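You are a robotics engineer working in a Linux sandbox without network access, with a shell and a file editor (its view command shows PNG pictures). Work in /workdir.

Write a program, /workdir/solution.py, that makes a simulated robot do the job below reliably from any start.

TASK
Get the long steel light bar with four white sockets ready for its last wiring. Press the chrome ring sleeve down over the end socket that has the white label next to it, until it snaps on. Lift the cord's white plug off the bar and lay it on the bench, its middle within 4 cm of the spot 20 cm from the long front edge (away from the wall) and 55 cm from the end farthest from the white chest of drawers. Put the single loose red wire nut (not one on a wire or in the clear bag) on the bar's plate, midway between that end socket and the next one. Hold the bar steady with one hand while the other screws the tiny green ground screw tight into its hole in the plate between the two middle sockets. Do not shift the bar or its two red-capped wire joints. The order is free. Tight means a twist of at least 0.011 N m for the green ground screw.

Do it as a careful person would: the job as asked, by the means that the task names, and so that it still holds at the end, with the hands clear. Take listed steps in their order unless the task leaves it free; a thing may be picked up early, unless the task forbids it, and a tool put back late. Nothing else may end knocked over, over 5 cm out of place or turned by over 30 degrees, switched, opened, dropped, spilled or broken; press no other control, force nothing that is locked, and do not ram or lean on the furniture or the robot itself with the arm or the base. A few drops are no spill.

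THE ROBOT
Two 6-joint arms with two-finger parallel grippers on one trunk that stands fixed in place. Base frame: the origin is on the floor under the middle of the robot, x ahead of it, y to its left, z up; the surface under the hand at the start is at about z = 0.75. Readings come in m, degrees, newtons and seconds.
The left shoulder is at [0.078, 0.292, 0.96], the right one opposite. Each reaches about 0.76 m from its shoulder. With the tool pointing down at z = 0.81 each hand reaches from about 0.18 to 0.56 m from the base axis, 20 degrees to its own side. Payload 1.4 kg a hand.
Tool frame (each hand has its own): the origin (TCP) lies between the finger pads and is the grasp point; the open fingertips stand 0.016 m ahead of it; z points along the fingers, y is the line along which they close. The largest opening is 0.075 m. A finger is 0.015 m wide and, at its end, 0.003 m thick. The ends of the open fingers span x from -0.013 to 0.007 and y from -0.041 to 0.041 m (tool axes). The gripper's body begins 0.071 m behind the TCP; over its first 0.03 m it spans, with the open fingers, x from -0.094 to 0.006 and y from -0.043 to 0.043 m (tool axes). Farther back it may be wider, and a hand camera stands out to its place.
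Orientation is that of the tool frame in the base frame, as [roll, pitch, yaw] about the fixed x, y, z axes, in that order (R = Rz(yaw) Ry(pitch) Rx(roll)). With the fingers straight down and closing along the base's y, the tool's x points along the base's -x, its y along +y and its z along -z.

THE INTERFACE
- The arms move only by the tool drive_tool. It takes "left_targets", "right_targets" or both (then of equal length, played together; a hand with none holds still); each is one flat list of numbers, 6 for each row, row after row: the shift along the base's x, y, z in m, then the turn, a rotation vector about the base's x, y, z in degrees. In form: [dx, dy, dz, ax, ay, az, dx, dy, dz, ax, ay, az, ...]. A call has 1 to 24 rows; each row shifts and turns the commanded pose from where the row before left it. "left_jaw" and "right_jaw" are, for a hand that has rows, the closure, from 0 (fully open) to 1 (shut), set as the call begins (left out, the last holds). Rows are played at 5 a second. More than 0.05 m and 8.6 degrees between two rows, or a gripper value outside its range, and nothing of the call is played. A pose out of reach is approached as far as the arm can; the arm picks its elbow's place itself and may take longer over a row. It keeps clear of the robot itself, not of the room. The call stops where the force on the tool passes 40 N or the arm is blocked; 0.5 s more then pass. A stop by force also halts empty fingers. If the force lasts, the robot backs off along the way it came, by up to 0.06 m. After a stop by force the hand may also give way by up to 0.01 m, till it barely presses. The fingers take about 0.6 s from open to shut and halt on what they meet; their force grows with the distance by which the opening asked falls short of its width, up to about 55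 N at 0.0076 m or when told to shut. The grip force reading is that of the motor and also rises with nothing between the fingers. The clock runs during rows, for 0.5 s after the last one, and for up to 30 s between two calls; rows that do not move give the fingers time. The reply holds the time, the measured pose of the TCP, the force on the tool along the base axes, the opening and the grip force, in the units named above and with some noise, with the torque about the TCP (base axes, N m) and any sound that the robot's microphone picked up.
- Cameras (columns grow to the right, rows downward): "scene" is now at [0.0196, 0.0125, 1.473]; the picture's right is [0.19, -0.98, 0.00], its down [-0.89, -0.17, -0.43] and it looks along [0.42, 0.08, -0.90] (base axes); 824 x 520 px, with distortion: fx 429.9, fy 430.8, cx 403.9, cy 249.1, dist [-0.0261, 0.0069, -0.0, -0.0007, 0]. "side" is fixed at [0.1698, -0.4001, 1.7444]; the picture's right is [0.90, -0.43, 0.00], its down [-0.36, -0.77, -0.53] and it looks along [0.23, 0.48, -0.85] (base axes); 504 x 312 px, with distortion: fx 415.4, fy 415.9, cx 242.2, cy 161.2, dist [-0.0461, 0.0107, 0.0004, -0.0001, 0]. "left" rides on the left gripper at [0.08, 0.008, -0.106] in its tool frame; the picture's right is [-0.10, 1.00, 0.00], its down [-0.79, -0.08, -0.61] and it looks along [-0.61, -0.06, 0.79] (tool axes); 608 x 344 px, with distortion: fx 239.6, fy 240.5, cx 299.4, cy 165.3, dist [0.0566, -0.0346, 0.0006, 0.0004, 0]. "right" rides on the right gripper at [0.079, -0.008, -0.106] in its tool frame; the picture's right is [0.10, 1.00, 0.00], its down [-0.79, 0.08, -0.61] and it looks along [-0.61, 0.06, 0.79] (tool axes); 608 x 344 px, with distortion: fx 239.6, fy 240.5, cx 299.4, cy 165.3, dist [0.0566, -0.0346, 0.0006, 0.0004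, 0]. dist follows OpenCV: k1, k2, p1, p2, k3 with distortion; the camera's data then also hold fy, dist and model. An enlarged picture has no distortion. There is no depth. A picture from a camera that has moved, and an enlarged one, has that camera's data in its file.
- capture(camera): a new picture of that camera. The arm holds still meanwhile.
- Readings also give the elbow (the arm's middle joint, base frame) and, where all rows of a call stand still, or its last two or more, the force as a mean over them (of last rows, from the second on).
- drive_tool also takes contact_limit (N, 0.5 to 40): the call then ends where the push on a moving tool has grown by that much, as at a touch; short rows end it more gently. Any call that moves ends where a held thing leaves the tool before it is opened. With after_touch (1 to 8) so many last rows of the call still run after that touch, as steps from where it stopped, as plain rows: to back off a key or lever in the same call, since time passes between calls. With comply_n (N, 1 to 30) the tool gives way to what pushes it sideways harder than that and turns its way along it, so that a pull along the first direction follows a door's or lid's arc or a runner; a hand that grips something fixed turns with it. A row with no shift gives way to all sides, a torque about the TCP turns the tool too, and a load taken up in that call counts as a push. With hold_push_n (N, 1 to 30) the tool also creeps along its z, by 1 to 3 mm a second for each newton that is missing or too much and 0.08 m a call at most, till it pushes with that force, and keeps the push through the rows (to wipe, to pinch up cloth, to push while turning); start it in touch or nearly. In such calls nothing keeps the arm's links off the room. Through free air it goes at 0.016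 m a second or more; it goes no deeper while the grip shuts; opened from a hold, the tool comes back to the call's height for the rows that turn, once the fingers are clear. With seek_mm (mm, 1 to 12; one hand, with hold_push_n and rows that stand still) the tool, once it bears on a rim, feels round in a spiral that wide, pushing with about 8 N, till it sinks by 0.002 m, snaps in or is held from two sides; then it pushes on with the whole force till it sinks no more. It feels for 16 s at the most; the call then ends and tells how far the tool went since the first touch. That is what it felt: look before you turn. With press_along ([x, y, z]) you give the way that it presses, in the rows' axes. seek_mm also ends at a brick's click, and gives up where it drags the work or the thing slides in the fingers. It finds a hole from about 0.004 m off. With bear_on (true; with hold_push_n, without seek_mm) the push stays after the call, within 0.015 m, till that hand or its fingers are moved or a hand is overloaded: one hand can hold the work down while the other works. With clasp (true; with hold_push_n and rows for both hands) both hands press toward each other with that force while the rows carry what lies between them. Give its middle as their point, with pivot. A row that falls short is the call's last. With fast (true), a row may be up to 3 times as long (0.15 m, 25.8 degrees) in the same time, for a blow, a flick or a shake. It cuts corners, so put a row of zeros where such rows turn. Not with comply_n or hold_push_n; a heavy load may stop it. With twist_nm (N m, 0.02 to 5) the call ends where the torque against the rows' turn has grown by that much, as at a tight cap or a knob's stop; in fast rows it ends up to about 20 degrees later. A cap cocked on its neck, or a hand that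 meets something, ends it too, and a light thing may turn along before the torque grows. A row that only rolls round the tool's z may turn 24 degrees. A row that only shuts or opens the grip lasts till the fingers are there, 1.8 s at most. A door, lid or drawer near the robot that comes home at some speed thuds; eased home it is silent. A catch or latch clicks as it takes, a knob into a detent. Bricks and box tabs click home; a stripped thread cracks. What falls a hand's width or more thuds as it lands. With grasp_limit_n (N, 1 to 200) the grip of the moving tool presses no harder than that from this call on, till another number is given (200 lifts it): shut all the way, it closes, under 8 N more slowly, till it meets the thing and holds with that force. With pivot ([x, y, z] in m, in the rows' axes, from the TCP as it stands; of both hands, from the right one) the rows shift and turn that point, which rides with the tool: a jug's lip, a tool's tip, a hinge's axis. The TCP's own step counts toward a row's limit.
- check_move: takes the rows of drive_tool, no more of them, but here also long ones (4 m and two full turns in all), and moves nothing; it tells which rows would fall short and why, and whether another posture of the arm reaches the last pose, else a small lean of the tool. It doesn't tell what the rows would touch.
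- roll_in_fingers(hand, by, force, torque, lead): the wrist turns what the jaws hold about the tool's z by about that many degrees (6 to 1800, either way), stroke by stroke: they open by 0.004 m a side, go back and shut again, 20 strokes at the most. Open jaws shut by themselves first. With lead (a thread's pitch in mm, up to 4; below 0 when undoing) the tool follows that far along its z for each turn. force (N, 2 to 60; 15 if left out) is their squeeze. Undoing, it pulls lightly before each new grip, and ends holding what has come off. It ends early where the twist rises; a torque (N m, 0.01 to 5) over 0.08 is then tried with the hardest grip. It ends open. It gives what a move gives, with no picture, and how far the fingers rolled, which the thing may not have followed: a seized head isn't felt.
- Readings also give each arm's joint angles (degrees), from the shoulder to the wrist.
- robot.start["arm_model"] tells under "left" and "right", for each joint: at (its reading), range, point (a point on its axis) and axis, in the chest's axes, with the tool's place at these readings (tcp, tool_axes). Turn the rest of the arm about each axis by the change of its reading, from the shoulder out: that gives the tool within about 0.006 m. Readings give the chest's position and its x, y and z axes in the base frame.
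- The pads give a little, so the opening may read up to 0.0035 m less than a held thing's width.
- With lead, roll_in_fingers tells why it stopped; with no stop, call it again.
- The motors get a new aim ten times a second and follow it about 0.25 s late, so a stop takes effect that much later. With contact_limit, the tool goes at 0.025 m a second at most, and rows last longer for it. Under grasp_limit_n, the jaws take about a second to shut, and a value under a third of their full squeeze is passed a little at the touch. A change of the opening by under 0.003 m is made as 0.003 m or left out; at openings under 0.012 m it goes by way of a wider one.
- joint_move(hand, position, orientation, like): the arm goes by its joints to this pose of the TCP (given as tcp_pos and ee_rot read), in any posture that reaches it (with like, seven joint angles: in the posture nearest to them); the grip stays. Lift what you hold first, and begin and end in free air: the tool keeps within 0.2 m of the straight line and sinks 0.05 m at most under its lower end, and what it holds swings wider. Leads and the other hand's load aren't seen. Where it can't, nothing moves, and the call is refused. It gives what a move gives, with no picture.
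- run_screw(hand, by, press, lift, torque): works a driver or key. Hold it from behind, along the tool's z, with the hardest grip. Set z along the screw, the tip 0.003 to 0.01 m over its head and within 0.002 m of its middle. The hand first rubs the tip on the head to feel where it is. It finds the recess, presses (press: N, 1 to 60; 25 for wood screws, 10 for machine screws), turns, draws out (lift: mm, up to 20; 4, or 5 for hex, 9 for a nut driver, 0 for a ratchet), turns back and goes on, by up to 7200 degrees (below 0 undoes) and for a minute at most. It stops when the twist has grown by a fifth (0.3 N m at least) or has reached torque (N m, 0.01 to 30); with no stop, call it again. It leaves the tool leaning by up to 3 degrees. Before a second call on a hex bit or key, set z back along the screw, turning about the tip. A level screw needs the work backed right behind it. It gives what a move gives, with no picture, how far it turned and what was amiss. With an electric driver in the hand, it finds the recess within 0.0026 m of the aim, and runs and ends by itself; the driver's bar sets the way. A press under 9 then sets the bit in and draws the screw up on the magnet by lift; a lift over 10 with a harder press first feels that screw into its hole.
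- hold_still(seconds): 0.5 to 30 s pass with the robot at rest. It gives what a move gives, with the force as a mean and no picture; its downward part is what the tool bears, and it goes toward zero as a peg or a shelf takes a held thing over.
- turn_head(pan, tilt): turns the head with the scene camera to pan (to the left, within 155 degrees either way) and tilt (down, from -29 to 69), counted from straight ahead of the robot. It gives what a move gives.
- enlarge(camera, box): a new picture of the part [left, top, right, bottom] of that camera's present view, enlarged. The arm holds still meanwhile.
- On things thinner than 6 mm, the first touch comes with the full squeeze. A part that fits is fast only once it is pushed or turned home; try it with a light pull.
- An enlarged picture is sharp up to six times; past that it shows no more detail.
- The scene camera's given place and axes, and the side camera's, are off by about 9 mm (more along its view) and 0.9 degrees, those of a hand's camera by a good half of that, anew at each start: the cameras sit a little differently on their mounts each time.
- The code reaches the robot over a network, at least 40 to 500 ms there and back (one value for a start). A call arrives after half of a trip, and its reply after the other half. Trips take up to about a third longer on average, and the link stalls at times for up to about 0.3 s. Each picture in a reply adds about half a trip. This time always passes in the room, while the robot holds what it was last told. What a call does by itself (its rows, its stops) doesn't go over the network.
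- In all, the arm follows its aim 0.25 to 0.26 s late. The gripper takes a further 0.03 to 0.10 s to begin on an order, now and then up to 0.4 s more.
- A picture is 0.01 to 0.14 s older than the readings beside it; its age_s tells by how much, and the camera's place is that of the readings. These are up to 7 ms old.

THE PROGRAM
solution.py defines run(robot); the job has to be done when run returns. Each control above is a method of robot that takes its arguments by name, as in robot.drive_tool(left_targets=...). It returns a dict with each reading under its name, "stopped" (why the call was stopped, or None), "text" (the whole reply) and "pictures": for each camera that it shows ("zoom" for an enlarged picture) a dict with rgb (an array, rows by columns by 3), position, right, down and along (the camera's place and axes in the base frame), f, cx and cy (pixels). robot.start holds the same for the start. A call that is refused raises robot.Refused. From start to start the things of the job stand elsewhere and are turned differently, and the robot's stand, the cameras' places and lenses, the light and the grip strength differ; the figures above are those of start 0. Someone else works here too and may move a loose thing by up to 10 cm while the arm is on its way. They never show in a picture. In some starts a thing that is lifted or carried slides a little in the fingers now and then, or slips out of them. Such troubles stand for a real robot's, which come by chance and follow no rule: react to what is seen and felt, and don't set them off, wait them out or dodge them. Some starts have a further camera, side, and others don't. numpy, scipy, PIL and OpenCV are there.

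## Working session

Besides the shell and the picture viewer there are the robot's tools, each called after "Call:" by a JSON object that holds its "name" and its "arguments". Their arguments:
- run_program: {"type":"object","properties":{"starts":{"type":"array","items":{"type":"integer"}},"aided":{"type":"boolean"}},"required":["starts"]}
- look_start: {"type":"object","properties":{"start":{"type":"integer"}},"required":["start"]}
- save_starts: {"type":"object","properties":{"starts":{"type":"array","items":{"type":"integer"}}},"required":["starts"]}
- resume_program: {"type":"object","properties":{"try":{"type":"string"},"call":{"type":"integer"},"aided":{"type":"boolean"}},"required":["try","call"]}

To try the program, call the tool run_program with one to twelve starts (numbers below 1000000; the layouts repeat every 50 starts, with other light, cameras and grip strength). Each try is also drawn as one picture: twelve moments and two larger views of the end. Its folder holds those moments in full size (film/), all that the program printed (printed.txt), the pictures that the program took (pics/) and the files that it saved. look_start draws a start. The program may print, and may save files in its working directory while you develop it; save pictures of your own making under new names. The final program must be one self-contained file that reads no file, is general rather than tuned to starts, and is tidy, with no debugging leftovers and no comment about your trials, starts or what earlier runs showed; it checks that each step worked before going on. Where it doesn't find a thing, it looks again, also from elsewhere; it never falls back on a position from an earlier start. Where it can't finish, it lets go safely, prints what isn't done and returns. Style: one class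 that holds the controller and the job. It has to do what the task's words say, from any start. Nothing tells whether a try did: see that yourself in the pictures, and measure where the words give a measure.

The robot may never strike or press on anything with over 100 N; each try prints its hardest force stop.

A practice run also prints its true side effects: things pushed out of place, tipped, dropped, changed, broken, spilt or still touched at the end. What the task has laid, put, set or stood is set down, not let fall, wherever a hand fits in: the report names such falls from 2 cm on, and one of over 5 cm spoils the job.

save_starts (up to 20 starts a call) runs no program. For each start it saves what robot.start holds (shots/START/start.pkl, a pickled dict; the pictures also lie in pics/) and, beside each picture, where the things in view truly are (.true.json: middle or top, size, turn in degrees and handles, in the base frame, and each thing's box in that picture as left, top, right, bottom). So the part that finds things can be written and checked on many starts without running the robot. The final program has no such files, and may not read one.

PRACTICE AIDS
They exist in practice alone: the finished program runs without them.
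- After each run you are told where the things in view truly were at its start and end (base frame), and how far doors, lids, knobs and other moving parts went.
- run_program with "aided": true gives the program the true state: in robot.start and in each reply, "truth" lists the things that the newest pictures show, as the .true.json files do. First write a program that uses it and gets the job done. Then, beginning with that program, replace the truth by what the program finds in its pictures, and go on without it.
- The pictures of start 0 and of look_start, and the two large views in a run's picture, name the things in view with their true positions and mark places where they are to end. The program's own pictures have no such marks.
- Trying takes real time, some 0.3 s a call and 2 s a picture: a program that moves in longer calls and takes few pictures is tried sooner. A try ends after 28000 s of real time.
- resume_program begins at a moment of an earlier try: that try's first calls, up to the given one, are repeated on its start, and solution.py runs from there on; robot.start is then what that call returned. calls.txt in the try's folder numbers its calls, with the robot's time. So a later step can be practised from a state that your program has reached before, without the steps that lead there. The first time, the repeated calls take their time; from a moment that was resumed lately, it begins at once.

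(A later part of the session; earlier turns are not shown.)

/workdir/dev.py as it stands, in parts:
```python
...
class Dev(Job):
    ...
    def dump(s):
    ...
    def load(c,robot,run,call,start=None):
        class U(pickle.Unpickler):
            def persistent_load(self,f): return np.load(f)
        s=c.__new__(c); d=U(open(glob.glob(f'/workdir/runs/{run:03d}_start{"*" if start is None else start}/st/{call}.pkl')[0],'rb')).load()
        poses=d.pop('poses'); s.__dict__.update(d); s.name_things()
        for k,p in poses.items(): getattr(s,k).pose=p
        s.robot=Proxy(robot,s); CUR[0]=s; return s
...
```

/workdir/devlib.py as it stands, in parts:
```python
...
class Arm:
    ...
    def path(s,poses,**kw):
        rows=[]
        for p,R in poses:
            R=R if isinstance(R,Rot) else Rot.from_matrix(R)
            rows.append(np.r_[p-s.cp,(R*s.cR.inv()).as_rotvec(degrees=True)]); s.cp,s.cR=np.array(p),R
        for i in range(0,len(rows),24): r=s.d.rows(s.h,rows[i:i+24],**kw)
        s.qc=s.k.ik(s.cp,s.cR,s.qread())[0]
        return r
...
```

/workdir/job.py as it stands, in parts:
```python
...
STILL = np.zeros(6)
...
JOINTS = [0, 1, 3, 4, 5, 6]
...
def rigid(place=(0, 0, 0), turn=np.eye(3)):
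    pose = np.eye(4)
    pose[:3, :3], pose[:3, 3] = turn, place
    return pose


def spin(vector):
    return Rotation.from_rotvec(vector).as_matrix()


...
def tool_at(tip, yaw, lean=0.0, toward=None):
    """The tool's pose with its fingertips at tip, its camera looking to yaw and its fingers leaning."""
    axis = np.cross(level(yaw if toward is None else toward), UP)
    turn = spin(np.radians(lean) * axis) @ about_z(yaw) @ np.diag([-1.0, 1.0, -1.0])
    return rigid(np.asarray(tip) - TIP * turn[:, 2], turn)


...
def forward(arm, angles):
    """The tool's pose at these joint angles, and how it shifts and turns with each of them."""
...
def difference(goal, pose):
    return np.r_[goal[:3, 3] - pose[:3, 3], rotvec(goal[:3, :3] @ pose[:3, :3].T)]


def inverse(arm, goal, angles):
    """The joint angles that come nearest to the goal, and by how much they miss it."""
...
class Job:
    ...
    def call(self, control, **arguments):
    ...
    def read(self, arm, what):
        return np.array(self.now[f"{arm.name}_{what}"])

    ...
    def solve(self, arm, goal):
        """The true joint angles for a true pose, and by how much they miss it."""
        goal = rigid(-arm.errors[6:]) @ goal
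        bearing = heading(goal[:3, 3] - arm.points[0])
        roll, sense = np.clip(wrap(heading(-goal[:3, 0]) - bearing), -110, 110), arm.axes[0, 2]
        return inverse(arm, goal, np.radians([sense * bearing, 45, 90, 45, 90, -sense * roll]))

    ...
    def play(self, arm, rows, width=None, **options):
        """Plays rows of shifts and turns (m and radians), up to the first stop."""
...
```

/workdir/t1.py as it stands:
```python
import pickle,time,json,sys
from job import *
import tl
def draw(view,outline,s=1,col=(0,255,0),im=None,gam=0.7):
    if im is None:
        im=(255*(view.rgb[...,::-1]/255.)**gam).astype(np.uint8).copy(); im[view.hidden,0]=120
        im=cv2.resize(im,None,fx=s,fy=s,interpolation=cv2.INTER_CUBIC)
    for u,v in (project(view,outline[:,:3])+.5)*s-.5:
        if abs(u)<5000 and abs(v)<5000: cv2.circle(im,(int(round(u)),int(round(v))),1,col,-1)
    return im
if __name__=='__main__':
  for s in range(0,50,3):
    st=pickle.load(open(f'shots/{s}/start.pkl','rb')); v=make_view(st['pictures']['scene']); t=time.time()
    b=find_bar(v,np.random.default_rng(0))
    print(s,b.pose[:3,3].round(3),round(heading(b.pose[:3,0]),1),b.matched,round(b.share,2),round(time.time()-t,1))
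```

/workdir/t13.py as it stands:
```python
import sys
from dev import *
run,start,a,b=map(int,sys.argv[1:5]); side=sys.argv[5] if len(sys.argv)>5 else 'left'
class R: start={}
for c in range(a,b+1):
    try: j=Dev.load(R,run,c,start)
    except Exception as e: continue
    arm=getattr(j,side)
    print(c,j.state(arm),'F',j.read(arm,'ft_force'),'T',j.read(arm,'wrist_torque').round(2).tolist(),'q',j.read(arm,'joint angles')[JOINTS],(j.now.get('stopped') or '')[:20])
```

```bash
cd /workdir; python t13.py 39 4 118 144; ls runs/039_start4/ | grep -E 'd03[0-9].*jpg'; cat tl.py
```

```text
118 L tip [-143.    76.1    9.8] yaw -30 lean 10 w 15.0 Fz -0.2 F [ 2.7 -1.1 -0.2] T [0.0, 0.04, -0.02] q [   9.8   70.8   38.8   61.3   80.9 -103. ] 
119 L tip [-142.6   76.9   11.8] yaw -30 lean 10 w 15.0 Fz 1.1 F [-8.9  1.   1.1] T [0.03, -0.01, -0.01] q [   9.8   70.7   38.7   61.4   80.9 -103. ] 
120 L tip [-142.2   78.6   11.6] yaw -30 lean 10 w 15.0 Fz 1.1 F [-8.9  1.   1.1] T [0.03, -0.01, -0.01] q [   9.8   70.7   38.7   61.4   80.9 -103. ] 
121 L tip [-142.4   77.7   11.2] yaw -30 lean 10 w 15.0 Fz 0.4 F [-13.8   2.7   0.4] T [0.0, -0.06, 0.02] q [   9.8   71.    38.1   61.5   80.9 -103. ] 
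122 L tip [-142.6   75.6    6.5] yaw -30 lean 10 w 15.0 Fz 0.1 F [ 2.7 -1.4  0.1] T [-0.01, 0.04, -0.01] q [   9.8   71.4   38.5   61.3   80.9 -103. ] 
123 L tip [-142.    75.9    7.7] yaw -30 lean 10 w 15.0 Fz -0.4 F [-6.7  1.3 -0.4] T [0.07, -0.05, -0.08] q [   9.9   71.2   38.6   61.2   80.9 -103. ] 
124 L tip [-142.    78.5   10.9] yaw -30 lean 10 w 15.0 Fz 0.4 F [-8.9  0.4  0.4] T [0.04, -0.07, 0.0] q [   9.8   71.5   37.4   61.9   80.9 -103. ] 
125 L tip [-141.9   78.7   10.8] yaw -30 lean 10 w 15.0 Fz 1.9 F [-6.6  1.8  1.9] T [-0.01, -0.03, 0.01] q [   9.8   71.5   37.2   61.9   80.9 -103. ] 
126 L tip [-142.1   77.3    7.4] yaw -30 lean 10 w 15.0 Fz 0.1 F [-1.6  0.5  0.1] T [0.02, 0.02, -0.03] q [   9.9   71.7   37.6   61.7   80.9 -103. ] 
127 L tip [-141.6   76.9    7.2] yaw -30 lean 10 w 15.0 Fz 0.0 F [-1.7  0.8  0. ] T [0.01, -0.01, -0.02] q [   9.9   71.7   37.6   61.7   80.9 -103. ] 
128 L tip [-141.3   76.9    6.9] yaw -30 lean 10 w 15.0 Fz 1.2 F [-8.7  1.2  1.2] T [0.01, -0.02, -0.04] q [  10.    71.7   37.8   61.5   80.9 -102.9] 
129 L tip [-140.6   78.9    5.7] yaw -30 lean 10 w 15.0 Fz 0.3 F [-9.8  0.8  0.3] T [0.01, -0.07, -0.02] q [  10.    72.3   36.8   61.5   80.9 -102.9] 
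130 L tip [-140.9   78.9    5.7] yaw -30 lean 10 w 15.0 Fz 0.0 F [-6.9  0.9  0. ] T [-0.02, -0.03, -0.01] q [   9.9   72.4   36.8   61.6   80.9 -103. ] 
131 L tip [-141.1   78.3    2.9] yaw -30 lean 10 w 15.0 Fz 1.1 F [ 7.2 -1.6  1.1] T [0.02, 0.09, -0.03] q [   9.9   72.6   36.8   61.5   80.9 -103. ] 
132 L tip [-141.1   78.3    2.9] yaw -30 lean 10 w 15.0 Fz 1.0 F [ 6.4 -0.8  1. ] T [0.04, 0.07, -0.02] q [   9.9   72.6   36.8   61.5   80.9 -103. ] 
133 L tip [-140.8   79.8    3. ] yaw -30 lean 10 w 15.0 Fz 1.0 F [ 6.4 -0.8  1. ] T [0.04, 0.07, -0.02] q [   9.9   72.6   36.8   61.5   80.9 -103. ] 
134 L tip [-141.6   78.     3.2] yaw -30 lean 10 w 15.0 Fz 0.1 F [ 2.8 -0.2  0.1] T [0.01, -0.08, -0.03] q [   9.9   72.5   37.    61.5   80.9 -103. ] 
135 L tip [-141.9   76.7    8.6] yaw -30 lean 10 w 15.0 Fz 0.1 F [-4.4  0.8  0.1] T [0.07, -0.04, 0.02] q [   9.9   72.1   36.4   62.7   80.9 -103. ] 
136 L tip [-140.5   79.8   13.9] yaw -30 lean 10 w 15.0 Fz 0.6 F [-7.7  1.3  0.6] T [0.02, -0.06, 0.0] q [   9.9   72.1   35.4   63.1   80.9 -102.9] 
137 L tip [-140.9   80.    13.5] yaw -30 lean 10 w 15.0 Fz 0.0 F [-7.6  1.1  0. ] T [0.02, -0.01, 0.0] q [   9.9   72.3   35.2   63.2   80.9 -103. ] 
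138 L tip [-141.3   78.3    9.8] yaw -30 lean 10 w 15.0 Fz 0.6 F [ 3.  -0.2  0.6] T [0.01, 0.03, -0.02] q [   9.9   72.6   35.3   63.2   80.9 -103. ] 
139 L tip [-141.8   75.1    3.7] yaw -30 lean 9 w 15.0 Fz -0.5 F [-4.8  0.6 -0.5] T [-0.04, -0.03, -0.03] q [  10.    72.6   36.5   62.6   80.9 -102.9] 
140 L tip [-141.5   75.9    4.6] yaw -30 lean 10 w 15.0 Fz -0.3 F [-5.2  1.6 -0.3] T [0.01, -0.04, -0.02] q [   9.9   72.6   36.4   62.6   80.9 -102.9] 
141 L tip [-141.    77.7    4.8] yaw -30 lean 9 w 15.0 Fz -0.3 F [-5.2  1.6 -0.3] T [0.01, -0.04, -0.02] q [   9.9   72.6   36.4   62.6   80.9 -102.9] 
142 L tip [-140.7   79.6    9.3] yaw -30 lean 10 w 0.0 Fz 1.6 F [ 7.5 -1.6  1.6] T [0.04, 0.04, 0.01] q [   9.9   72.7   35.2   62.9   80.8 -102.7] 
143 L tip [-140.6   78.6    9.1] yaw -30 lean 10 w 14.1 Fz 1.0 F [-2.4  0.1  1. ] T [0.03, 0.01, -0.02] q [   9.9   72.6   35.5   62.9   80.8 -102.7] 
144 L tip [-141.6   76.6    9.6] yaw -30 lean 10 w 14.1 Fz -0.3 F [-6.2  1.3 -0.3] T [-0.02, -0.08, 0.0] q [   9.9   72.4   35.6   63.3   80.8 -102.7] 
d030_speck.jpg
d031_screw.jpg
d032_screw.jpg
d033_screw.jpg
import cv2, numpy as np, json, pickle, glob
def crop(path, box=None, s=3, out='v/a.png', interp=cv2.INTER_CUBIC):
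    im=cv2.imread(path)
    if box: im=im[box[1]:box[3],box[0]:box[2]]
    im=cv2.resize(im,None,fx=s,fy=s,interpolation=interp)
    if out: cv2.imwrite(out,im)
    return im
def grid(ims, cols, out, labels=None):
    h=max(i.shape[0] for i in ims); w=max(i.shape[1] for i in ims)
    rows=(len(ims)+cols-1)//cols
    g=np.zeros((rows*h,cols*w,3),np.uint8)
    for k,i in enumerate(ims):
        r,c=divmod(k,cols)
        if i.ndim==2: i=cv2.cvtColor(i,cv2.COLOR_GRAY2BGR)
        g[r*h:r*h+i.shape[0],c*w:c*w+i.shape[1]]=i
        if labels: cv2.putText(g,str(labels[k]),(c*w+4,r*h+16),cv2.FONT_HERSHEY_SIMPLEX,0.55,(0,255,255),1,cv2.LINE_AA)
    cv2.imwrite(out,g)
def plot(series, out=None, W=600, H=330, title='', lines=True):
    im=np.full((H,W,3),255,np.uint8)
    X=np.concatenate([np.asarray(s[0],float) for s in series]); Y=np.concatenate([np.asarray(s[1],float) for s in series])
    x0,x1,y0,y1=X.min(),X.max()+1e-9,Y.min(),Y.max()+1e-9
    f=lambda x,y:(int(55+(x-x0)/(x1-x0)*(W-70)),int(H-25-(y-y0)/(y1-y0)*(H-50)))
    for t in np.linspace(0,1,5):
        y=y0+t*(y1-y0); x=x0+t*(x1-x0)
        cv2.line(im,f(x0,y),f(x1,y),(220,220,220)); cv2.putText(im,f'{y:.3g}',(2,f(x0,y)[1]),0,0.4,(0,0,0))
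        cv2.line(im,f(x,y0),f(x,y1),(220,220,220)); cv2.putText(im,f'{x:.3g}',(f(x,y0)[0]-15,H-5),0,0.4,(0,0,0))
    cols=[(200,0,0),(0,0,220),(0,150,0),(0,140,255),(160,0,160),(100,100,100)]
    for k,(xs,ys) in enumerate(series):
        P=[f(x,y) for x,y in zip(xs,ys)]
        for i,p in enumerate(P):
            cv2.circle(im,p,2,cols[k%6],-1)
            if i and lines: cv2.line(im,P[i-1],p,cols[k%6],1,cv2.LINE_AA)
    cv2.putText(im,title,(60,15),0,0.5,(0,0,0))
    if out: cv2.imwrite(out,im)
    return im
def sheet(run,out='v/b.png',cols=3,sel=None,s=1.0,kinds=None):
    fs=sorted(f for f in glob.glob(f'{run}/pics/*.png') if '/000_' not in f and (kinds is None or any(k in f.split('/')[-1] for k in kinds)))
    if sel is not None: fs=fs[sel] if isinstance(sel,slice) else [fs[i] for i in sel]
    ims=[cv2.imread(f) for f in fs]
    ims=[cv2.resize(i,(int(608*s),int(i.shape[0]*608*s/i.shape[1])),interpolation=cv2.INTER_AREA) for i in ims]
    grid(ims,cols,out,[f.split('/')[-1][:-4] for f in fs]); return fs
def dsheet(run,out='v/a.png',cols=3,sel=None,s=1.0,pat='d*.jpg'):
    fs=sorted(glob.glob(f'{run}/{pat}'))
    if sel is not None: fs=fs[sel] if isinstance(sel,slice) else [fs[i] for i in sel]
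    ims=[cv2.imread(f) for f in fs]
    ims=[cv2.resize(i,(int(608*s),int(i.shape[0]*608*s/i.shape[1])),interpolation=cv2.INTER_AREA) for i in ims]
    grid(ims,cols,out,[f.split('/')[-1][:-4] for f in fs]); return fs
def last(k=1): return sorted(glob.glob('/workdir/runs/*'))[-k]
```

```bash
cd /workdir; for s in 6; do echo == $s; sed -n '/> pick_screw/,$p' runs/039_start$s/log.txt | cut -c1-200 | head -120; done
```

```text
== 6
> pick_screw @106 
> close_in @106 ground screw
< withdraw @106-106 None L tip [-343.2 -203.2  197.9] yaw 113 lean 0 w 42.3 Fz -0.9 
  locate#27 left  107 0.57 tw [ 0.4 -0.7 -2.9] [0.2 0.4 0. ] tip [-139.3   79.8   61.1] 1.7
  speck#28 [-142.5   80.3    6. ]
< settle @112-114 True L tip [-140.9   80.3   26.7] yaw -25 lean 8 w 15.4 Fz 1.5 miss [ 0.6 -0.2  3.2]
  locate#29 left  113 0.73 tw [1.9 0.6 3.3] [-0.2 -0.5  0.1] tip [-141.2   79.8   23.3] 1.6
  speck#30 [-144.7   79.5    6. ]
< settle @116-119 True L tip [-142.2   79.1   12.1] yaw -25 lean 8 w 15.4 Fz 0.5 miss [ 0.4 -1.1  0.7]
< close_in @106-119 None L tip [-142.2   79.1   12.1] yaw -25 lean 8 w 15.4 Fz 0.5 at [-144.7   79.5    6. ] truth [([-143, 78, 3], -90.0, 0)]
  fit#31 screw 81 0.8 [-144.7   78.7    6.9] yaw 114 tilt 0
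< measure_screw @119-120  L tip [-143.2   80.9   11.7] yaw -25 lean 8 w 15.4 Fz 0.5 in tool [ 0.8 -3.2 20.4] pitch -4 roll 6 truth ([-143, 78, 3], -90.0, 0)
< lower @120-126 -1.4 L tip [-144.5   76.3    3.7] yaw -25 lean 7 w 15.4 Fz 0.7 miss [-1.8  0.9 -1.4]
  fit#32 screw 87 0.84 [-144.1   78.8    7.5] yaw 114 tilt 1
< measure_screw @127-128  L tip [-145.    77.9    3.2] yaw -25 lean 7 w 15.4 Fz 0.5 in tool [-0.8  1.6 11.9] pitch -5 roll 6 truth ([-143, 78, 3], -90.0, 0)
< rise @128-129 None L tip [-144.7   76.2    6.7] yaw -25 lean 7 w 15.4 Fz -0.9 
< lower @129-139 -2.4 L tip [-143.3   76.9    3.3] yaw -25 lean 7 w 15.4 Fz -1.0 miss [-1.3  0.4 -2.4]
  fit#33 screw 90 0.87 [-143.3   78.9    7.6] yaw 114 tilt 0
< measure_screw @140-141  L tip [-144.2   78.8    3.1] yaw -25 lean 7 w 15.4 Fz 0.7 in tool [-1.   0.9 11.6] pitch -5 roll 6 truth ([-143, 78, 3], -90.0, 0)
< rise @141-142 None L tip [-143.    77.2    6.9] yaw -25 lean 7 w 15.4 Fz -0.3 
< lower @142-149 -2.4 L tip [-142.4   77.3    3.5] yaw -25 lean 7 w 15.4 Fz 0.1 miss [-1.1  0.3 -2.4]
  fit#34 screw 90 0.87 [-142.6   78.5    7.5] yaw 114 tilt 0
< measure_screw @150-151  L tip [-143.    79.     3.1] yaw -25 lean 7 w 15.4 Fz -0.3 in tool [-0.9  0.2 11.7] pitch -5 roll 6 truth ([-143, 78, 3], -90.0, 0)
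< rise @151-153 None L tip [-142.8   79.4   12.8] yaw -25 lean 8 w 15.4 Fz 0.4 
< lower @153-162 -0.5 L tip [-141.7   76.5    5.2] yaw -25 lean 7 w 15.4 Fz -0.8 miss [-1.4  0.3 -0.5]
  fit#35 screw 87 0.84 [-142.    78.7    7.3] yaw 114 tilt 0
< measure_screw @163-164  L tip [-142.6   78.2    4.6] yaw -25 lean 7 w 15.4 Fz -1.1 in tool [-0.5  0.9 13.4] pitch -5 roll 5 truth ([-143, 78, 3], -90.0, 0)
< rise @164-166 None L tip [-141.2   81.7   19.1] yaw -25 lean 8 w 15.4 Fz 1.3 
< lower @166-180 -2.1 L tip [-140.6   77.4    3.5] yaw -25 lean 7 w 15.4 Fz 0.0 miss [-0.7 -0.2 -2.1]
  fit#36 screw 91 0.88 [-142.1   78.8    7.8] yaw 114 tilt 1
< measure_screw @181-182  L tip [-141.4   79.1    3.3] yaw -25 lean 7 w 15.4 Fz 0.1 in tool [ 0.1 -0.1 11.4] pitch -5 roll 6 truth ([-143, 78, 3], -90.0, 0)
< rise @182-184 None L tip [-140.5   78.2   10.9] yaw -25 lean 7 w 15.4 Fz -0.6 
< lower @184-192 -0.5 L tip [-141.1   77.1    5.5] yaw -25 lean 7 w 15.4 Fz 0.1 miss [-1.1  0.3 -0.5]
  fit#37 screw 89 0.86 [-142.7   79.     7.6] yaw 114 tilt 0
< measure_screw @193-194  L tip [-141.9   78.7    5.3] yaw -25 lean 7 w 15.4 Fz -0.3 in tool [ 0.6  0.1 13.6] pitch -5 roll 5 truth ([-143, 78, 3], -90.0, 0)
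< grip @194-195 None L tip [-141.    75.9    3.5] yaw -25 lean 7 w 6.4 Fz -0.2 
< pick_screw @106-195  L tip [-141.    75.9    3.5] yaw -25 lean 7 w 6.4 Fz -0.2 ([-141, 77, 4], -111.0, 6) held [ 2.5  0.  11.9] pitch -5
< rise @195-196 None L tip [-140.6   78.9   11.4] yaw -25 lean 7 w 6.4 Fz -0.2 
< withdraw @195-198 None L tip [-139.5   79.1   34.3] yaw -25 lean 10 w 6.4 Fz -1.7 
  fit#38 screw 33 0.72 [-140.1   79.5   40.1] yaw -26 tilt 9
< measure_screw @198-199  L tip [-140.5   80.6   34. ] yaw -25 lean 10 w 6.4 Fz -1.7 in tool [-1.2  0.1  9.9] pitch -4 roll -0 truth ([-140, 80, 34], -111.0, 9)
< withdraw @201-201 None L tip [-16.   45.2  32.8] yaw 117 lean 23 w 6.4 Fz -1.9 
  locate#39 left  227 0.59 tw [-2.2 -3.5  0.5] [-0.1  0.5  0.3] tip [-26.   -2.8  45.7] 1.5
  fit#40 screw 36 0.78 [-24.5  -9.2  29.3] yaw 172 tilt 2
< measure_screw @204-205  L tip [-24.4  -9.   22.4] yaw 114 lean 6 w 6.4 Fz 1.4 in tool [-0.6  0.1  9.1] pitch -5 roll 1 truth ([-25, -6, 24], 29.0, 4)
  locate#41 left  203 0.58 tw [-0.2  0.1 -0.2] [-0.   0.1 -0. ] tip [-24.2  -8.9  22.5] 2.7
< settle @206-208 True L tip [-24.6 -10.   13.3] yaw 114 lean 6 w 6.4 Fz 0.5 miss [0.  0.1 1.6]
  locate#42 left  186 0.55 tw [-0.3 -0.1 -0.1] [ 0. -0. -0.] tip [-24.2 -10.   13. ] 1.7
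< lower @209-217 -1.7 L tip [-24.4 -11.2   5.5] yaw 114 lean 6 w 6.4 Fz -0.2 miss [-1.1 -0.3 -1.7]
  locate#43 left  190 0.58 tw [0.2 0.2 0.3] [ 0.1 -0.   0.1] tip [-23.8 -11.4   4.5] 1.6
< lower @218-218 -0.7 L tip [-23.8 -11.4   4.5] yaw 114 lean 6 w 6.4 Fz -0.2 miss [-1.2 -0.9 -0.7]
  locate#44 left  185 0.56 tw [-0.1  0.   0. ] [ 0. -0.  0.] tip [-23.8 -11.5   4.5] 2.5
< lower @219-261 0.0 L tip [-24.4  -9.9   3.7] yaw 114 lean 7 w 6.4 Fz 4.2 miss [ 0.3 -0.1  0. ]
< turn_screw @262-263 None L tip [-19.7 -13.6   3.5] yaw 44 lean 7 w 6.4 Fz 5.9 ([-16, -12, 5], -40.0, 5)
> thread_holds @263 
< thread_holds @263-268 False L tip [-21.8 -15.5   7.7] yaw 44 lean 6 w 6.4 Fz 0.1 ([-18, -14, 9], -40.0, 4)
< turn_screw @269-270 None L tip [-25.4 -19.    5.1] yaw 113 lean 5 w 6.4 Fz -0.7 ([-23, -17, 5], 29.0, 3)
  locate#45 left  183 0.54 tw [1.3 3.2 0.4] [ 0.  -0.1  0.4] tip [-22.1 -20.6   4.2] 1.5
< settle @271-275 True L tip [-24.2 -10.2  12.4] yaw 114 lean 6 w 6.4 Fz 0.1 miss [-0.1 -0.3  0.8]
  locate#46 left  192 0.57 tw [-0.4 -0.3 -0.3] [-0.1  0.1 -0.1] tip [-24.2 -10.   12.5] 1.6
< lower @276-280 -0.7 L tip [-25.8 -12.3   6.5] yaw 114 lean 6 w 6.4 Fz -0.2 miss [-2.3  1.  -0.7]
  locate#47 left  181 0.55 tw [ 0.1 -0.1  0.1] [ 0. -0.  0.] tip [-25.6 -12.4   6.1] 1.4
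< lower @281-294 -0.7 L tip [-24.9 -11.1   4.5] yaw 114 lean 6 w 6.4 Fz 0.2 miss [-1.1  0.3 -0.7]
  locate#48 left  182 0.56 tw [-0.2 -0.9 -0.2] [ 0.  0. -0.] tip [-25.4 -10.9   4.1] 1.9
< lower @295-328 0.0 L tip [-24.4 -10.    3.7] yaw 114 lean 6 w 6.4 Fz 3.0 miss [ 0.2 -0.1  0. ]
< turn_screw @329-330 None L tip [-19.3  -9.6   3.6] yaw 45 lean 7 w 6.4 Fz 4.8 ([-19, -7, 6], -39.0, 5)
> thread_holds @330 
< thread_holds @330-336 False L tip [-21.5 -11.6  10.2] yaw 44 lean 6 w 6.4 Fz 0.4 ([-21, -10, 11], -40.0, 4)
< turn_screw @337-338 None L tip [-23.4 -14.1   9.1] yaw 113 lean 5 w 6.4 Fz -1.1 ([-23, -12, 9], 29.0, 3)
  locate#49 left  192 0.57 tw [0.4 1.2 0.5] [0.  0.  0.2] tip [-21.9 -14.9   8. ] 1.5
< settle @339-349 True L tip [-25.4 -10.3  10. ] yaw 114 lean 6 w 6.4 Fz -1.0 miss [-0.9  0.5 -1.7]
  locate#50 left  196 0.58 tw [-0.2 -0.5 -0.1] [-0.  -0.  -0.1] tip [-25.5 -10.1   9.8] 1.4
< lower @350-354 -2.4 L tip [-26.1 -11.6   4.8] yaw 114 lean 6 w 6.4 Fz -1.3 miss [-2.3  1.1 -2.4]
  locate#51 left  168 0.52 tw [ 0.2 -0.4  0.2] [ 0.1 -0.   0. ] tip [-26.3 -11.7   4.1] 1.4
< lower @355-355 -1.0 L tip [-26.3 -11.7   4.1] yaw 114 lean 6 w 6.4 Fz -1.3 miss [-2.5  1.2 -1. ]
  locate#52 left  169 0.52 tw [ 0. -0. -0.] [ 0.  0. -0.] tip [-26.3 -11.7   4.2] 2.3
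< lower @356-413 -0.0 L tip [-24.3  -9.2   3.7] yaw 114 lean 6 w 6.4 Fz 2.2 miss [ 0.3 -0.4 -0. ]
< turn_screw @414-415 None L tip [-22.1  -6.6   3.5] yaw 45 lean 7 w 6.4 Fz 2.6 ([-23, -3, 5], -39.0, 5)
> thread_holds @415 
< thread_holds @415-421 False L tip [-23.5 -11.5  13.1] yaw 44 lean 6 w 6.4 Fz -0.2 ([-24, -8, 14], -40.0, 3)
< turn_screw @422-423 None L tip [-23.2 -14.2  16.4] yaw 113 lean 5 w 6.4 Fz -1.2 ([-23, -12, 17], 29.0, 3)
  locate#53 left  203 0.59 tw [1.9 1.7 0. ] [-0.1 -0.1  0.1] tip [-21.  -16.5  16. ] 1.5
< settle @424-432 True L tip [-24.  -10.   13.3] yaw 113 lean 6 w 6.4 Fz -1.0 miss [ 0.8 -0.1  1.6]
  locate#54 left  190 0.56 tw [-0.8 -0.9 -0.5] [ 0.   0.2 -0.2] tip [-24.3  -9.3  13.1] 1.6
< lower @433-440 -0.8 L tip [-25.3 -12.7   6.3] yaw 114 lean 6 w 6.4 Fz -0.9 miss [-2.1  0.9 -0.8]
  locate#55 left  177 0.54 tw [ 0.2 -0.7  0.4] [ 0.  -0.  -0.1] tip [-25.6 -12.8   5.5] 1.5
< lower @441-450 -0.7 L tip [-25.1 -12.7   4.5] yaw 114 lean 6 w 6.4 Fz -0.4 miss [-2.1  0.6 -0.7]
  locate#56 left  184 0.56 tw [-0.4 -0.4 -0.1] [0.  0.1 0. ] tip [-25.  -12.5   4.2] 1.3
< lower @451-495 -0.0 L tip [-24.2 -11.1   3.7] yaw 114 lean 6 w 6.4 Fz 1.2 miss [-0.3 -0.1 -0. ]
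< turn_screw @496-497 None L tip [-20.4 -10.2   3.8] yaw 45 lean 7 w 6.4 Fz 4.5 ([-20, -7, 5], -39.0, 5)
> thread_holds @497 
< thread_holds @497-501 False L tip [-22.1 -12.3   8.7] yaw 44 lean 7 w 6.4 Fz 0.0 ([-21, -9, 10], -40.0, 4)
< turn_screw @502-503 None L tip [-24.8 -17.7   5.9] yaw 113 lean 5 w 6.4 Fz -1.4 ([-24, -14, 6], 29.0, 3)
  locate#57 left  184 0.55 tw [1.2 2.6 0.3] [ 0.  -0.1  0.3] tip [-21.8 -19.3   5.3] 1.5
< settle @504-518 False L tip [-24.6  -8.9  14.5] yaw 113 lean 6 w 6.4 Fz -0.2 miss [ 1.5 -0.4  2.8]
  locate#58 left  186 0.54 tw [-0.6 -0.5 -0.8] [-0.   0.1 -0.1] tip [-24.8  -8.2  15. ] 1.4
< lower @519-524 -0.9 L tip [-26.  -12.3   6.3] yaw 113 lean 6 w 6.4 Fz 0.1 miss [-2.   0.7 -0.9]
  locate#59 left  173 0.53 tw [-0.  -0.9 -0.1] [-0.  -0.  -0.1] tip [-26.3 -12.1   5.7] 1.4
< lower @525-541 -0.2 L tip [-25.6 -11.4   5. ] yaw 113 lean 6 w 6.4 Fz 0.2 miss [-1.1  0.3 -0.2]
  locate#60 left  185 0.57 tw [ 0.  -0.7  0.3] [ 0.  0. -0.] tip [-25.5 -11.5   4.1] 1.4
< lower @542-602 0.1 L tip [-25.4 -10.    3.8] yaw 114 lean 7 w 6.4 Fz 3.4 miss [0.4 0.3 0.1]
< turn_screw @603-604 None L tip [-21.8 -12.8   3.6] yaw 45 lean 7 w 6.4 Fz 5.5 ([-22, -9, 5], -39.0, 5)
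> thread_holds @604 
< thread_holds @604-608 False L tip [-22.8 -14.5   7.5] yaw 44 lean 7 w 6.4 Fz -0.4 ([-23, -10, 8], -40.0, 4)
< turn_screw @609-610 None L tip [-24.7 -18.3   4.9] yaw 113 lean 6 w 6.4 Fz -0.1 ([-25, -14, 5], 29.0, 3)
  locate#61 left  177 0.53 tw [0.9 2.7 0.4] [ 0.  -0.1  0.3] tip [-21.8 -19.6   4.1] 1.3
< settle @611-614 True L tip [-24.3 -10.7  10.4] yaw 114 lean 6 w 6.4 Fz 0.0 miss [-0.9  0.4 -1.3]
  locate#62 left  185 0.55 tw [-0.3  0.2 -0.8] [ 0.   0.1 -0. ] tip [-23.7 -10.5  10.6] 1.2
< lower @615-622 -0.0 L tip [-24.3 -10.1   7.2] yaw 114 lean 6 w 6.4 Fz 1.5 miss [-0.4  0.4 -0. ]
  locate#63 left  188 0.57 tw [ 0.2 -0.3 -0. ] [-0. -0. -0.] tip [-24.2 -10.1   6.7] 1.2
< lower @623-626 -0.7 L tip [-24.4  -9.6   4.5] yaw 114 lean 6 w 6.4 Fz 2.0 miss [ 0.1  0.6 -0.7]
  locate#64 left  180 0.55 tw [-0.  -0.3  0. ] [-0.  0. -0.] tip [-24.2  -9.8   4. ] 1.4
< lower @627-674 0.2 L tip [-23.6  -9.8   3.9] yaw 114 lean 7 w 6.4 Fz 5.5 miss [ 0.1 -0.3  0.2]
< turn_screw @675-676 None L tip [-21.  -12.3   3.6] yaw 45 lean 7 w 6.4 Fz 5.6 ([-22, -8, 5], -39.0, 5)
> thread_holds @676 
< thread_holds @676-684 True L tip [-22.1 -15.9   4.4] yaw 44 lean 6 w 6.4 Fz 2.6 ([-24, -10, 5], -40.0, 4)
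< start_screw @106-684 None L tip [-22.1 -15.9   4.4] yaw 44 lean 6 w 6.4 Fz 2.6 
> tighten_screw @684 
< release @684-685 None L tip [-21.7 -15.2   4.4] yaw 44 lean 7 w 18.3 Fz 1.4 
  locate#65 left  164 0.56 tw [0.4 0.8 0.6] [ 0.  -0.1  0.1] tip [-21.6 -16.1   4.1] 1.4
```

```bash
cd /workdir; ls runs/039_start4 | grep -v '^d0' ; sed -n 118,146p runs/039_start4/calls.txt | cut -c1-260; ls runs
```

```text
calls.txt
film
film.png
log.txt
pics
printed.txt
solution.py
st
118 284.9 s drive_tool
119 286.7 s drive_tool
120 287.2 s enlarge
121 290.2 s drive_tool
122 292.3 s drive_tool
123 294.3 s drive_tool
124 296.3 s drive_tool
125 298.3 s drive_tool
126 300.3 s drive_tool
127 302.2 s drive_tool
128 304.2 s drive_tool
129 306.2 s drive_tool
130 308.2 s drive_tool
131 310.3 s drive_tool
132 312.5 s drive_tool
133 313.0 s enlarge
134 315.8 s drive_tool
135 317.7 s drive_tool
136 319.7 s drive_tool
137 321.8 s drive_tool
138 323.7 s drive_tool
139 325.7 s drive_tool
140 328.0 s drive_tool
141 328.6 s enlarge
142 332.1 s drive_tool
143 334.1 s drive_tool
144 336.0 s drive_tool
145 338.0 s drive_tool
146 340.4 s drive_tool
004_start0
005_start0
006_start0
007_start0
008_start0
009_start0
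010_start0
011_start0
012_start0
013_start0
014_start0
015_start0
016_start0
017_start0
018_start0
019_start0
020_start0
021_start0
022_start0
023_start0
024_start0
025_start0
026_start0
027_start0
028_start0
029_start0
030_start0
031_start0
032_start0
033_start0
034_start0
035_start0
036_start1
036_start2
036_start3
036_start4
036_start5
036_start6
037_start2
037_start4
037_start6
038_start2
038_start3
038_start4
038_start6
039_start2
039_start3
039_start4
039_start6
```

```bash
cd /workdir; python - <<'E'
from dev import *
class R: start={}
j=Dev.load(R,39,142,4)
print(j.now['text'])
print(j.now.keys())
print(j.now['arm_model']['left'])
E
```

```text
time_s: 332.1
left_tcp_pos: [0.6266, 0.2171, 0.7799]
left_ee_rot: [168.9, 6.8, 66.0]
left_ft_force: [7.5, -1.6, 1.6]
left_mean force: [2.01, -0.37, 0.87]
left_wrist_torque: [0.04, 0.04, 0.01]
left_width: 0.0
left_grasp_force: 30.7
left_joint angles: [9.9, 72.7, 0.0, 35.2, 62.9, 80.8, -102.7]
left_elbow: [0.328, 0.253, 1.0378]
right_tcp_pos: [0.5266, -0.1146, 0.7699]
right_ee_rot: [177.9, -0.9, 93.3]
right_ft_force: [-1.5, -0.9, 11.0]
right_mean force: [-2.07, -1.5, 11.04]
right_still pressing with: 8
right_wrist_torque: [-0.21, 0.13, -0.05]
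right_width: 0.0019
right_grasp_force: 23.1
right_joint angles: [16.7, 58.3, 0.0, 66.2, 53.3, 89.6, 103.4]
right_elbow: [0.2939, -0.2299, 1.099]
left joints allow a turn about the tool's z of: [10.0, -10.0]
chest position: [-0.0003, -0.0001, 0.96]
chest axes: [[1.0, 0.0, 0.0003], [0.0, 1.0, 0.0], [-0.0003, 0.0, 1.0]]
head pan, tilt: [-0.1, 62.0]
dict_keys(['stopped', 'text', 'time_s', 'left_tcp_pos', 'left_ee_rot', 'left_ft_force', 'left_wrist_torque', 'left_width', 'left_grasp_force', 'left_joint angles', 'left_elbow', 'right_tcp_pos', 'right_ee_rot', 'right_ft_force', 'right_wrist_torque', 'right_width', 'right_grasp_force', 'right_joint angles', 'right_elbow', 'chest position', 'chest axes', 'head pan, tilt', 'arm_model', "left joints allow a turn about the tool's z of", "right joints allow a turn about the tool's z of", 'left_mean force', 'right_mean force', 'left hand out of reach, approached as far as the arm can', 'right_still pressing with'])
{'at': [24.45, 26.03, 0.0, 83.61, 69.79, 89.59, 24.27], 'range': [[-148.0, 173.0], [-88.0, 118.0], [0.0, 0.0], [2.0, 175.0], [-88.0, 88.0], [2.0, 178.0], [-118.0, 118.0]], 'point': [[0.06, 0.3, -0.0409], [0.0782, 0.2917, 0.0], [0.0782, 0.2917, 0.0], [0.1836, 0.2437, 0.2372], [0.412, 0.1399, 0.2114], [0.4487, 0.1233, 0.1378], [0.413, 0.1392, 0.1021]], 'axis': [[0.0, 0.0, -1.0], [0.4139, 0.9103, 0.0], [0.0, 0.0, 0.0], [0.4139, 0.9103, 0.0], [0.4139, 0.9103, 0.0], [0.9103, -0.4139, 0.01], [-0.0061, 0.0107, 0.9999]], 'slides': [False, False, False, False, False, False, False], 'tcp': [0.3698, 0.138, -0.0292], 'tool_axes': [[-1.0, 0.0032, -0.0062], [0.0032, 0.9999, -0.0107], [0.0061, -0.0107, -0.9999]]}
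```

```bash
cd /workdir; cat > solution.py <<'E'
import sys; sys.path.insert(0,'/workdir')
from job import *
import pickle
def run(robot):
    j=Job(robot); arm=j.left; D=[]
    cmd=[arm.reading.copy()]
    def note(tag,r):
        D.append(dict(tag=tag,cmd=cmd[0].copy(),read=arm.reading.copy(),q=j.read(arm,'joint angles')[JOINTS],F=j.read(arm,'ft_force'),T=j.read(arm,'wrist_torque'),mF=r.get('left_mean force'),t=r['time_s'],stopped=r['stopped']))
        pickle.dump((arm,D),open('data.pkl','wb'))
    def rows(tag,R,**k):
        R=np.reshape(R,(-1,6))
        for row in R:
            cmd[0]=rigid(cmd[0][:3,3]+row[:3],spin(row[3:])@cmd[0][:3,:3])
        r=j.play(arm,R,**k)
        if r['stopped']: print(tag,r['stopped']); cmd[0]=arm.reading.copy()
        note(tag,r)
    arm.whole.rgb=arm.whole.rgb[:2,:2]; arm.whole.hidden=None
    q0=np.radians([-25,62,45,62,85,-20])
    def to(tag,q,n=1,rest=0,**k):
        a=inverse(arm,cmd[0],np.radians(j.read(arm,'joint angles'))[JOINTS])[0]
        P=[forward(arm,a+(q-a)*i/n)[0] for i in range(n+1)]; P[0]=cmd[0]
        rows(tag,[difference(b,c) for c,b in zip(P,P[1:])]+[STILL]*rest,**k)
    q0=j.solve(arm,tool_at([0.56,0.42,0.87],15,12))[0]; print(np.degrees(q0))
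    to('go',q0,20,1)
    for _ in range(3): note('hold',j.call('hold_still',seconds=1))
    for _ in range(4): rows('still',[STILL]*2)
    for k in range(4): rows('jaw',[STILL]*2,width=0.02+0.01*(k%2))
    for k in range(4): rows('limit',[STILL]*2,width=0.02+0.01*(k%2),grasp_limit_n=30)
    for k in range(3): rows('shut',[STILL]*7,width=0,grasp_limit_n=30); rows('open',[STILL]*4,width=0.02)
    for k in range(6): rows('1e-5',[np.r_[0,0,1e-5*(-1)**k,0,0,0]])
    for k in range(10): rows('1e-4',[np.r_[0,0,1e-4*(-1)**k,0,0,0]])
    for k in range(4): rows('still',[STILL]*2)
    for i in (2,1,3,0):
        q=q0.copy()
        for d,n in ((1,12),(-1,24),(1,12)):
            for k in range(n):
                q[i]+=np.radians(0.15*d); to(f'j{i}',q,1)
E
```

```text
(no output)
```

Call:
{"name": "run_program", "arguments": {"starts": [4]}}

```text
start 4: the program ran to its end; ended at 307 s after 234 calls; force stops 0; side effects: none; picture: runs/040_start4/film.png
truly, at the start (base frame, m): fourth lampholder middle [0.579, -0.147, 0.767], turned to 0.0 degrees (shut -2.0, open 2.0); extension cord plug middle [0.556, -0.038, 0.76], turned -121.0 degrees; bench top top [0.51, -0.11, 0.75], turned -90.0 degrees; spare wire nut middle [0.403, -0.124, 0.762], turned 21.0 degrees; light bar last gap top [0.564, -0.076, 0.752], turned -84.0 degrees; vanity light bar middle [0.557, 0.069, 0.76], turned -84.0 degrees; wire nut middle [0.478, 0.068, 0.757], turned -127.0 degrees; wire nut middle [0.468, 0.044, 0.757], turned -152.0 degrees; black wire splice middle [0.487, 0.062, 0.757], turned -127.0 degrees; white wire splice middle [0.473, 0.035, 0.757], turned -152.0 degrees; second lampholder middle [0.549, 0.142, 0.767], turned to 0.0 degrees (shut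 -2.0, open 2.0); live cord tail middle [0.497, 0.001, 0.753]; white lead middle [0.544, 0.016, 0.78]; neutral cord tail middle [0.481, -0.015, 0.753]; split cord end middle [0.488, -0.062, 0.752], turned -90.0 degrees; extension cord middle [0.492, -0.062, 0.754]
truly, at the end (base frame, m): fourth lampholder middle [0.579, -0.147, 0.767], turned to 0.0 degrees (shut -2.0, open 2.0); extension cord plug middle [0.556, -0.038, 0.76], turned -121.0 degrees; bench top top [0.51, -0.11, 0.75], turned -90.0 degrees; spare wire nut middle [0.403, -0.124, 0.762], turned 21.0 degrees; light bar last gap top [0.564, -0.076, 0.752], turned -84.0 degrees; vanity light bar middle [0.557, 0.069, 0.76], turned -84.0 degrees; blister pack lid middle [0.559, 0.421, 0.812], turned -2.0 degrees; globe bulb middle [0.559, 0.391, 0.791], turned 88.0 degrees; globe bulb middle [0.523, 0.451, 0.791], turned -92.0 degrees; bulb blister pack middle [0.559, 0.421, 0.771], turned -2.0 degrees; first lampholder middle [0.535, 0.286, 0.767], turned to 0.0 degrees (shut -2.0, open 2.0); desk lamp middle [0.724, 0.472, 0.9], turned -90.0 degrees; split cord end middle [0.488, -0.062, 0.752], turned -90.0 degrees; extension cord middle [0.492, -0.062, 0.754]; desk lamp swivel middle [0.726, 0.502, 1.062], turned to 0.0 degrees (shut -60.0, open 60.0); neutral cord tail middle [0.481, -0.015, 0.753]
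truly, parts that move: fourth lampholder turns from -2 (shut) to 2 (open) degrees: 0 at the start, 0 to 0 on the way, 0 at the end; second lampholder turns from -2 (shut) to 2 (open) degrees: 0 at the start, 0 to 0 on the way, 0 at the end; first lampholder turns from -2 (shut) to 2 (open) degrees: 0 at the start, 0 to 0 on the way, 0 at the end; desk lamp swivel turns from -60 (shut) to 60 (open) degrees: 0 at the start, 0 to 0 on the way, 0 at the end; desk lamp arm turns from 0 (shut) to 40 (open) degrees: -0 at the start, -0 to -0 on the way, -0 at the end
[-13.52815945  64.31774445  26.74921681  76.94077687  90.31243259
   1.4521927 ]
```

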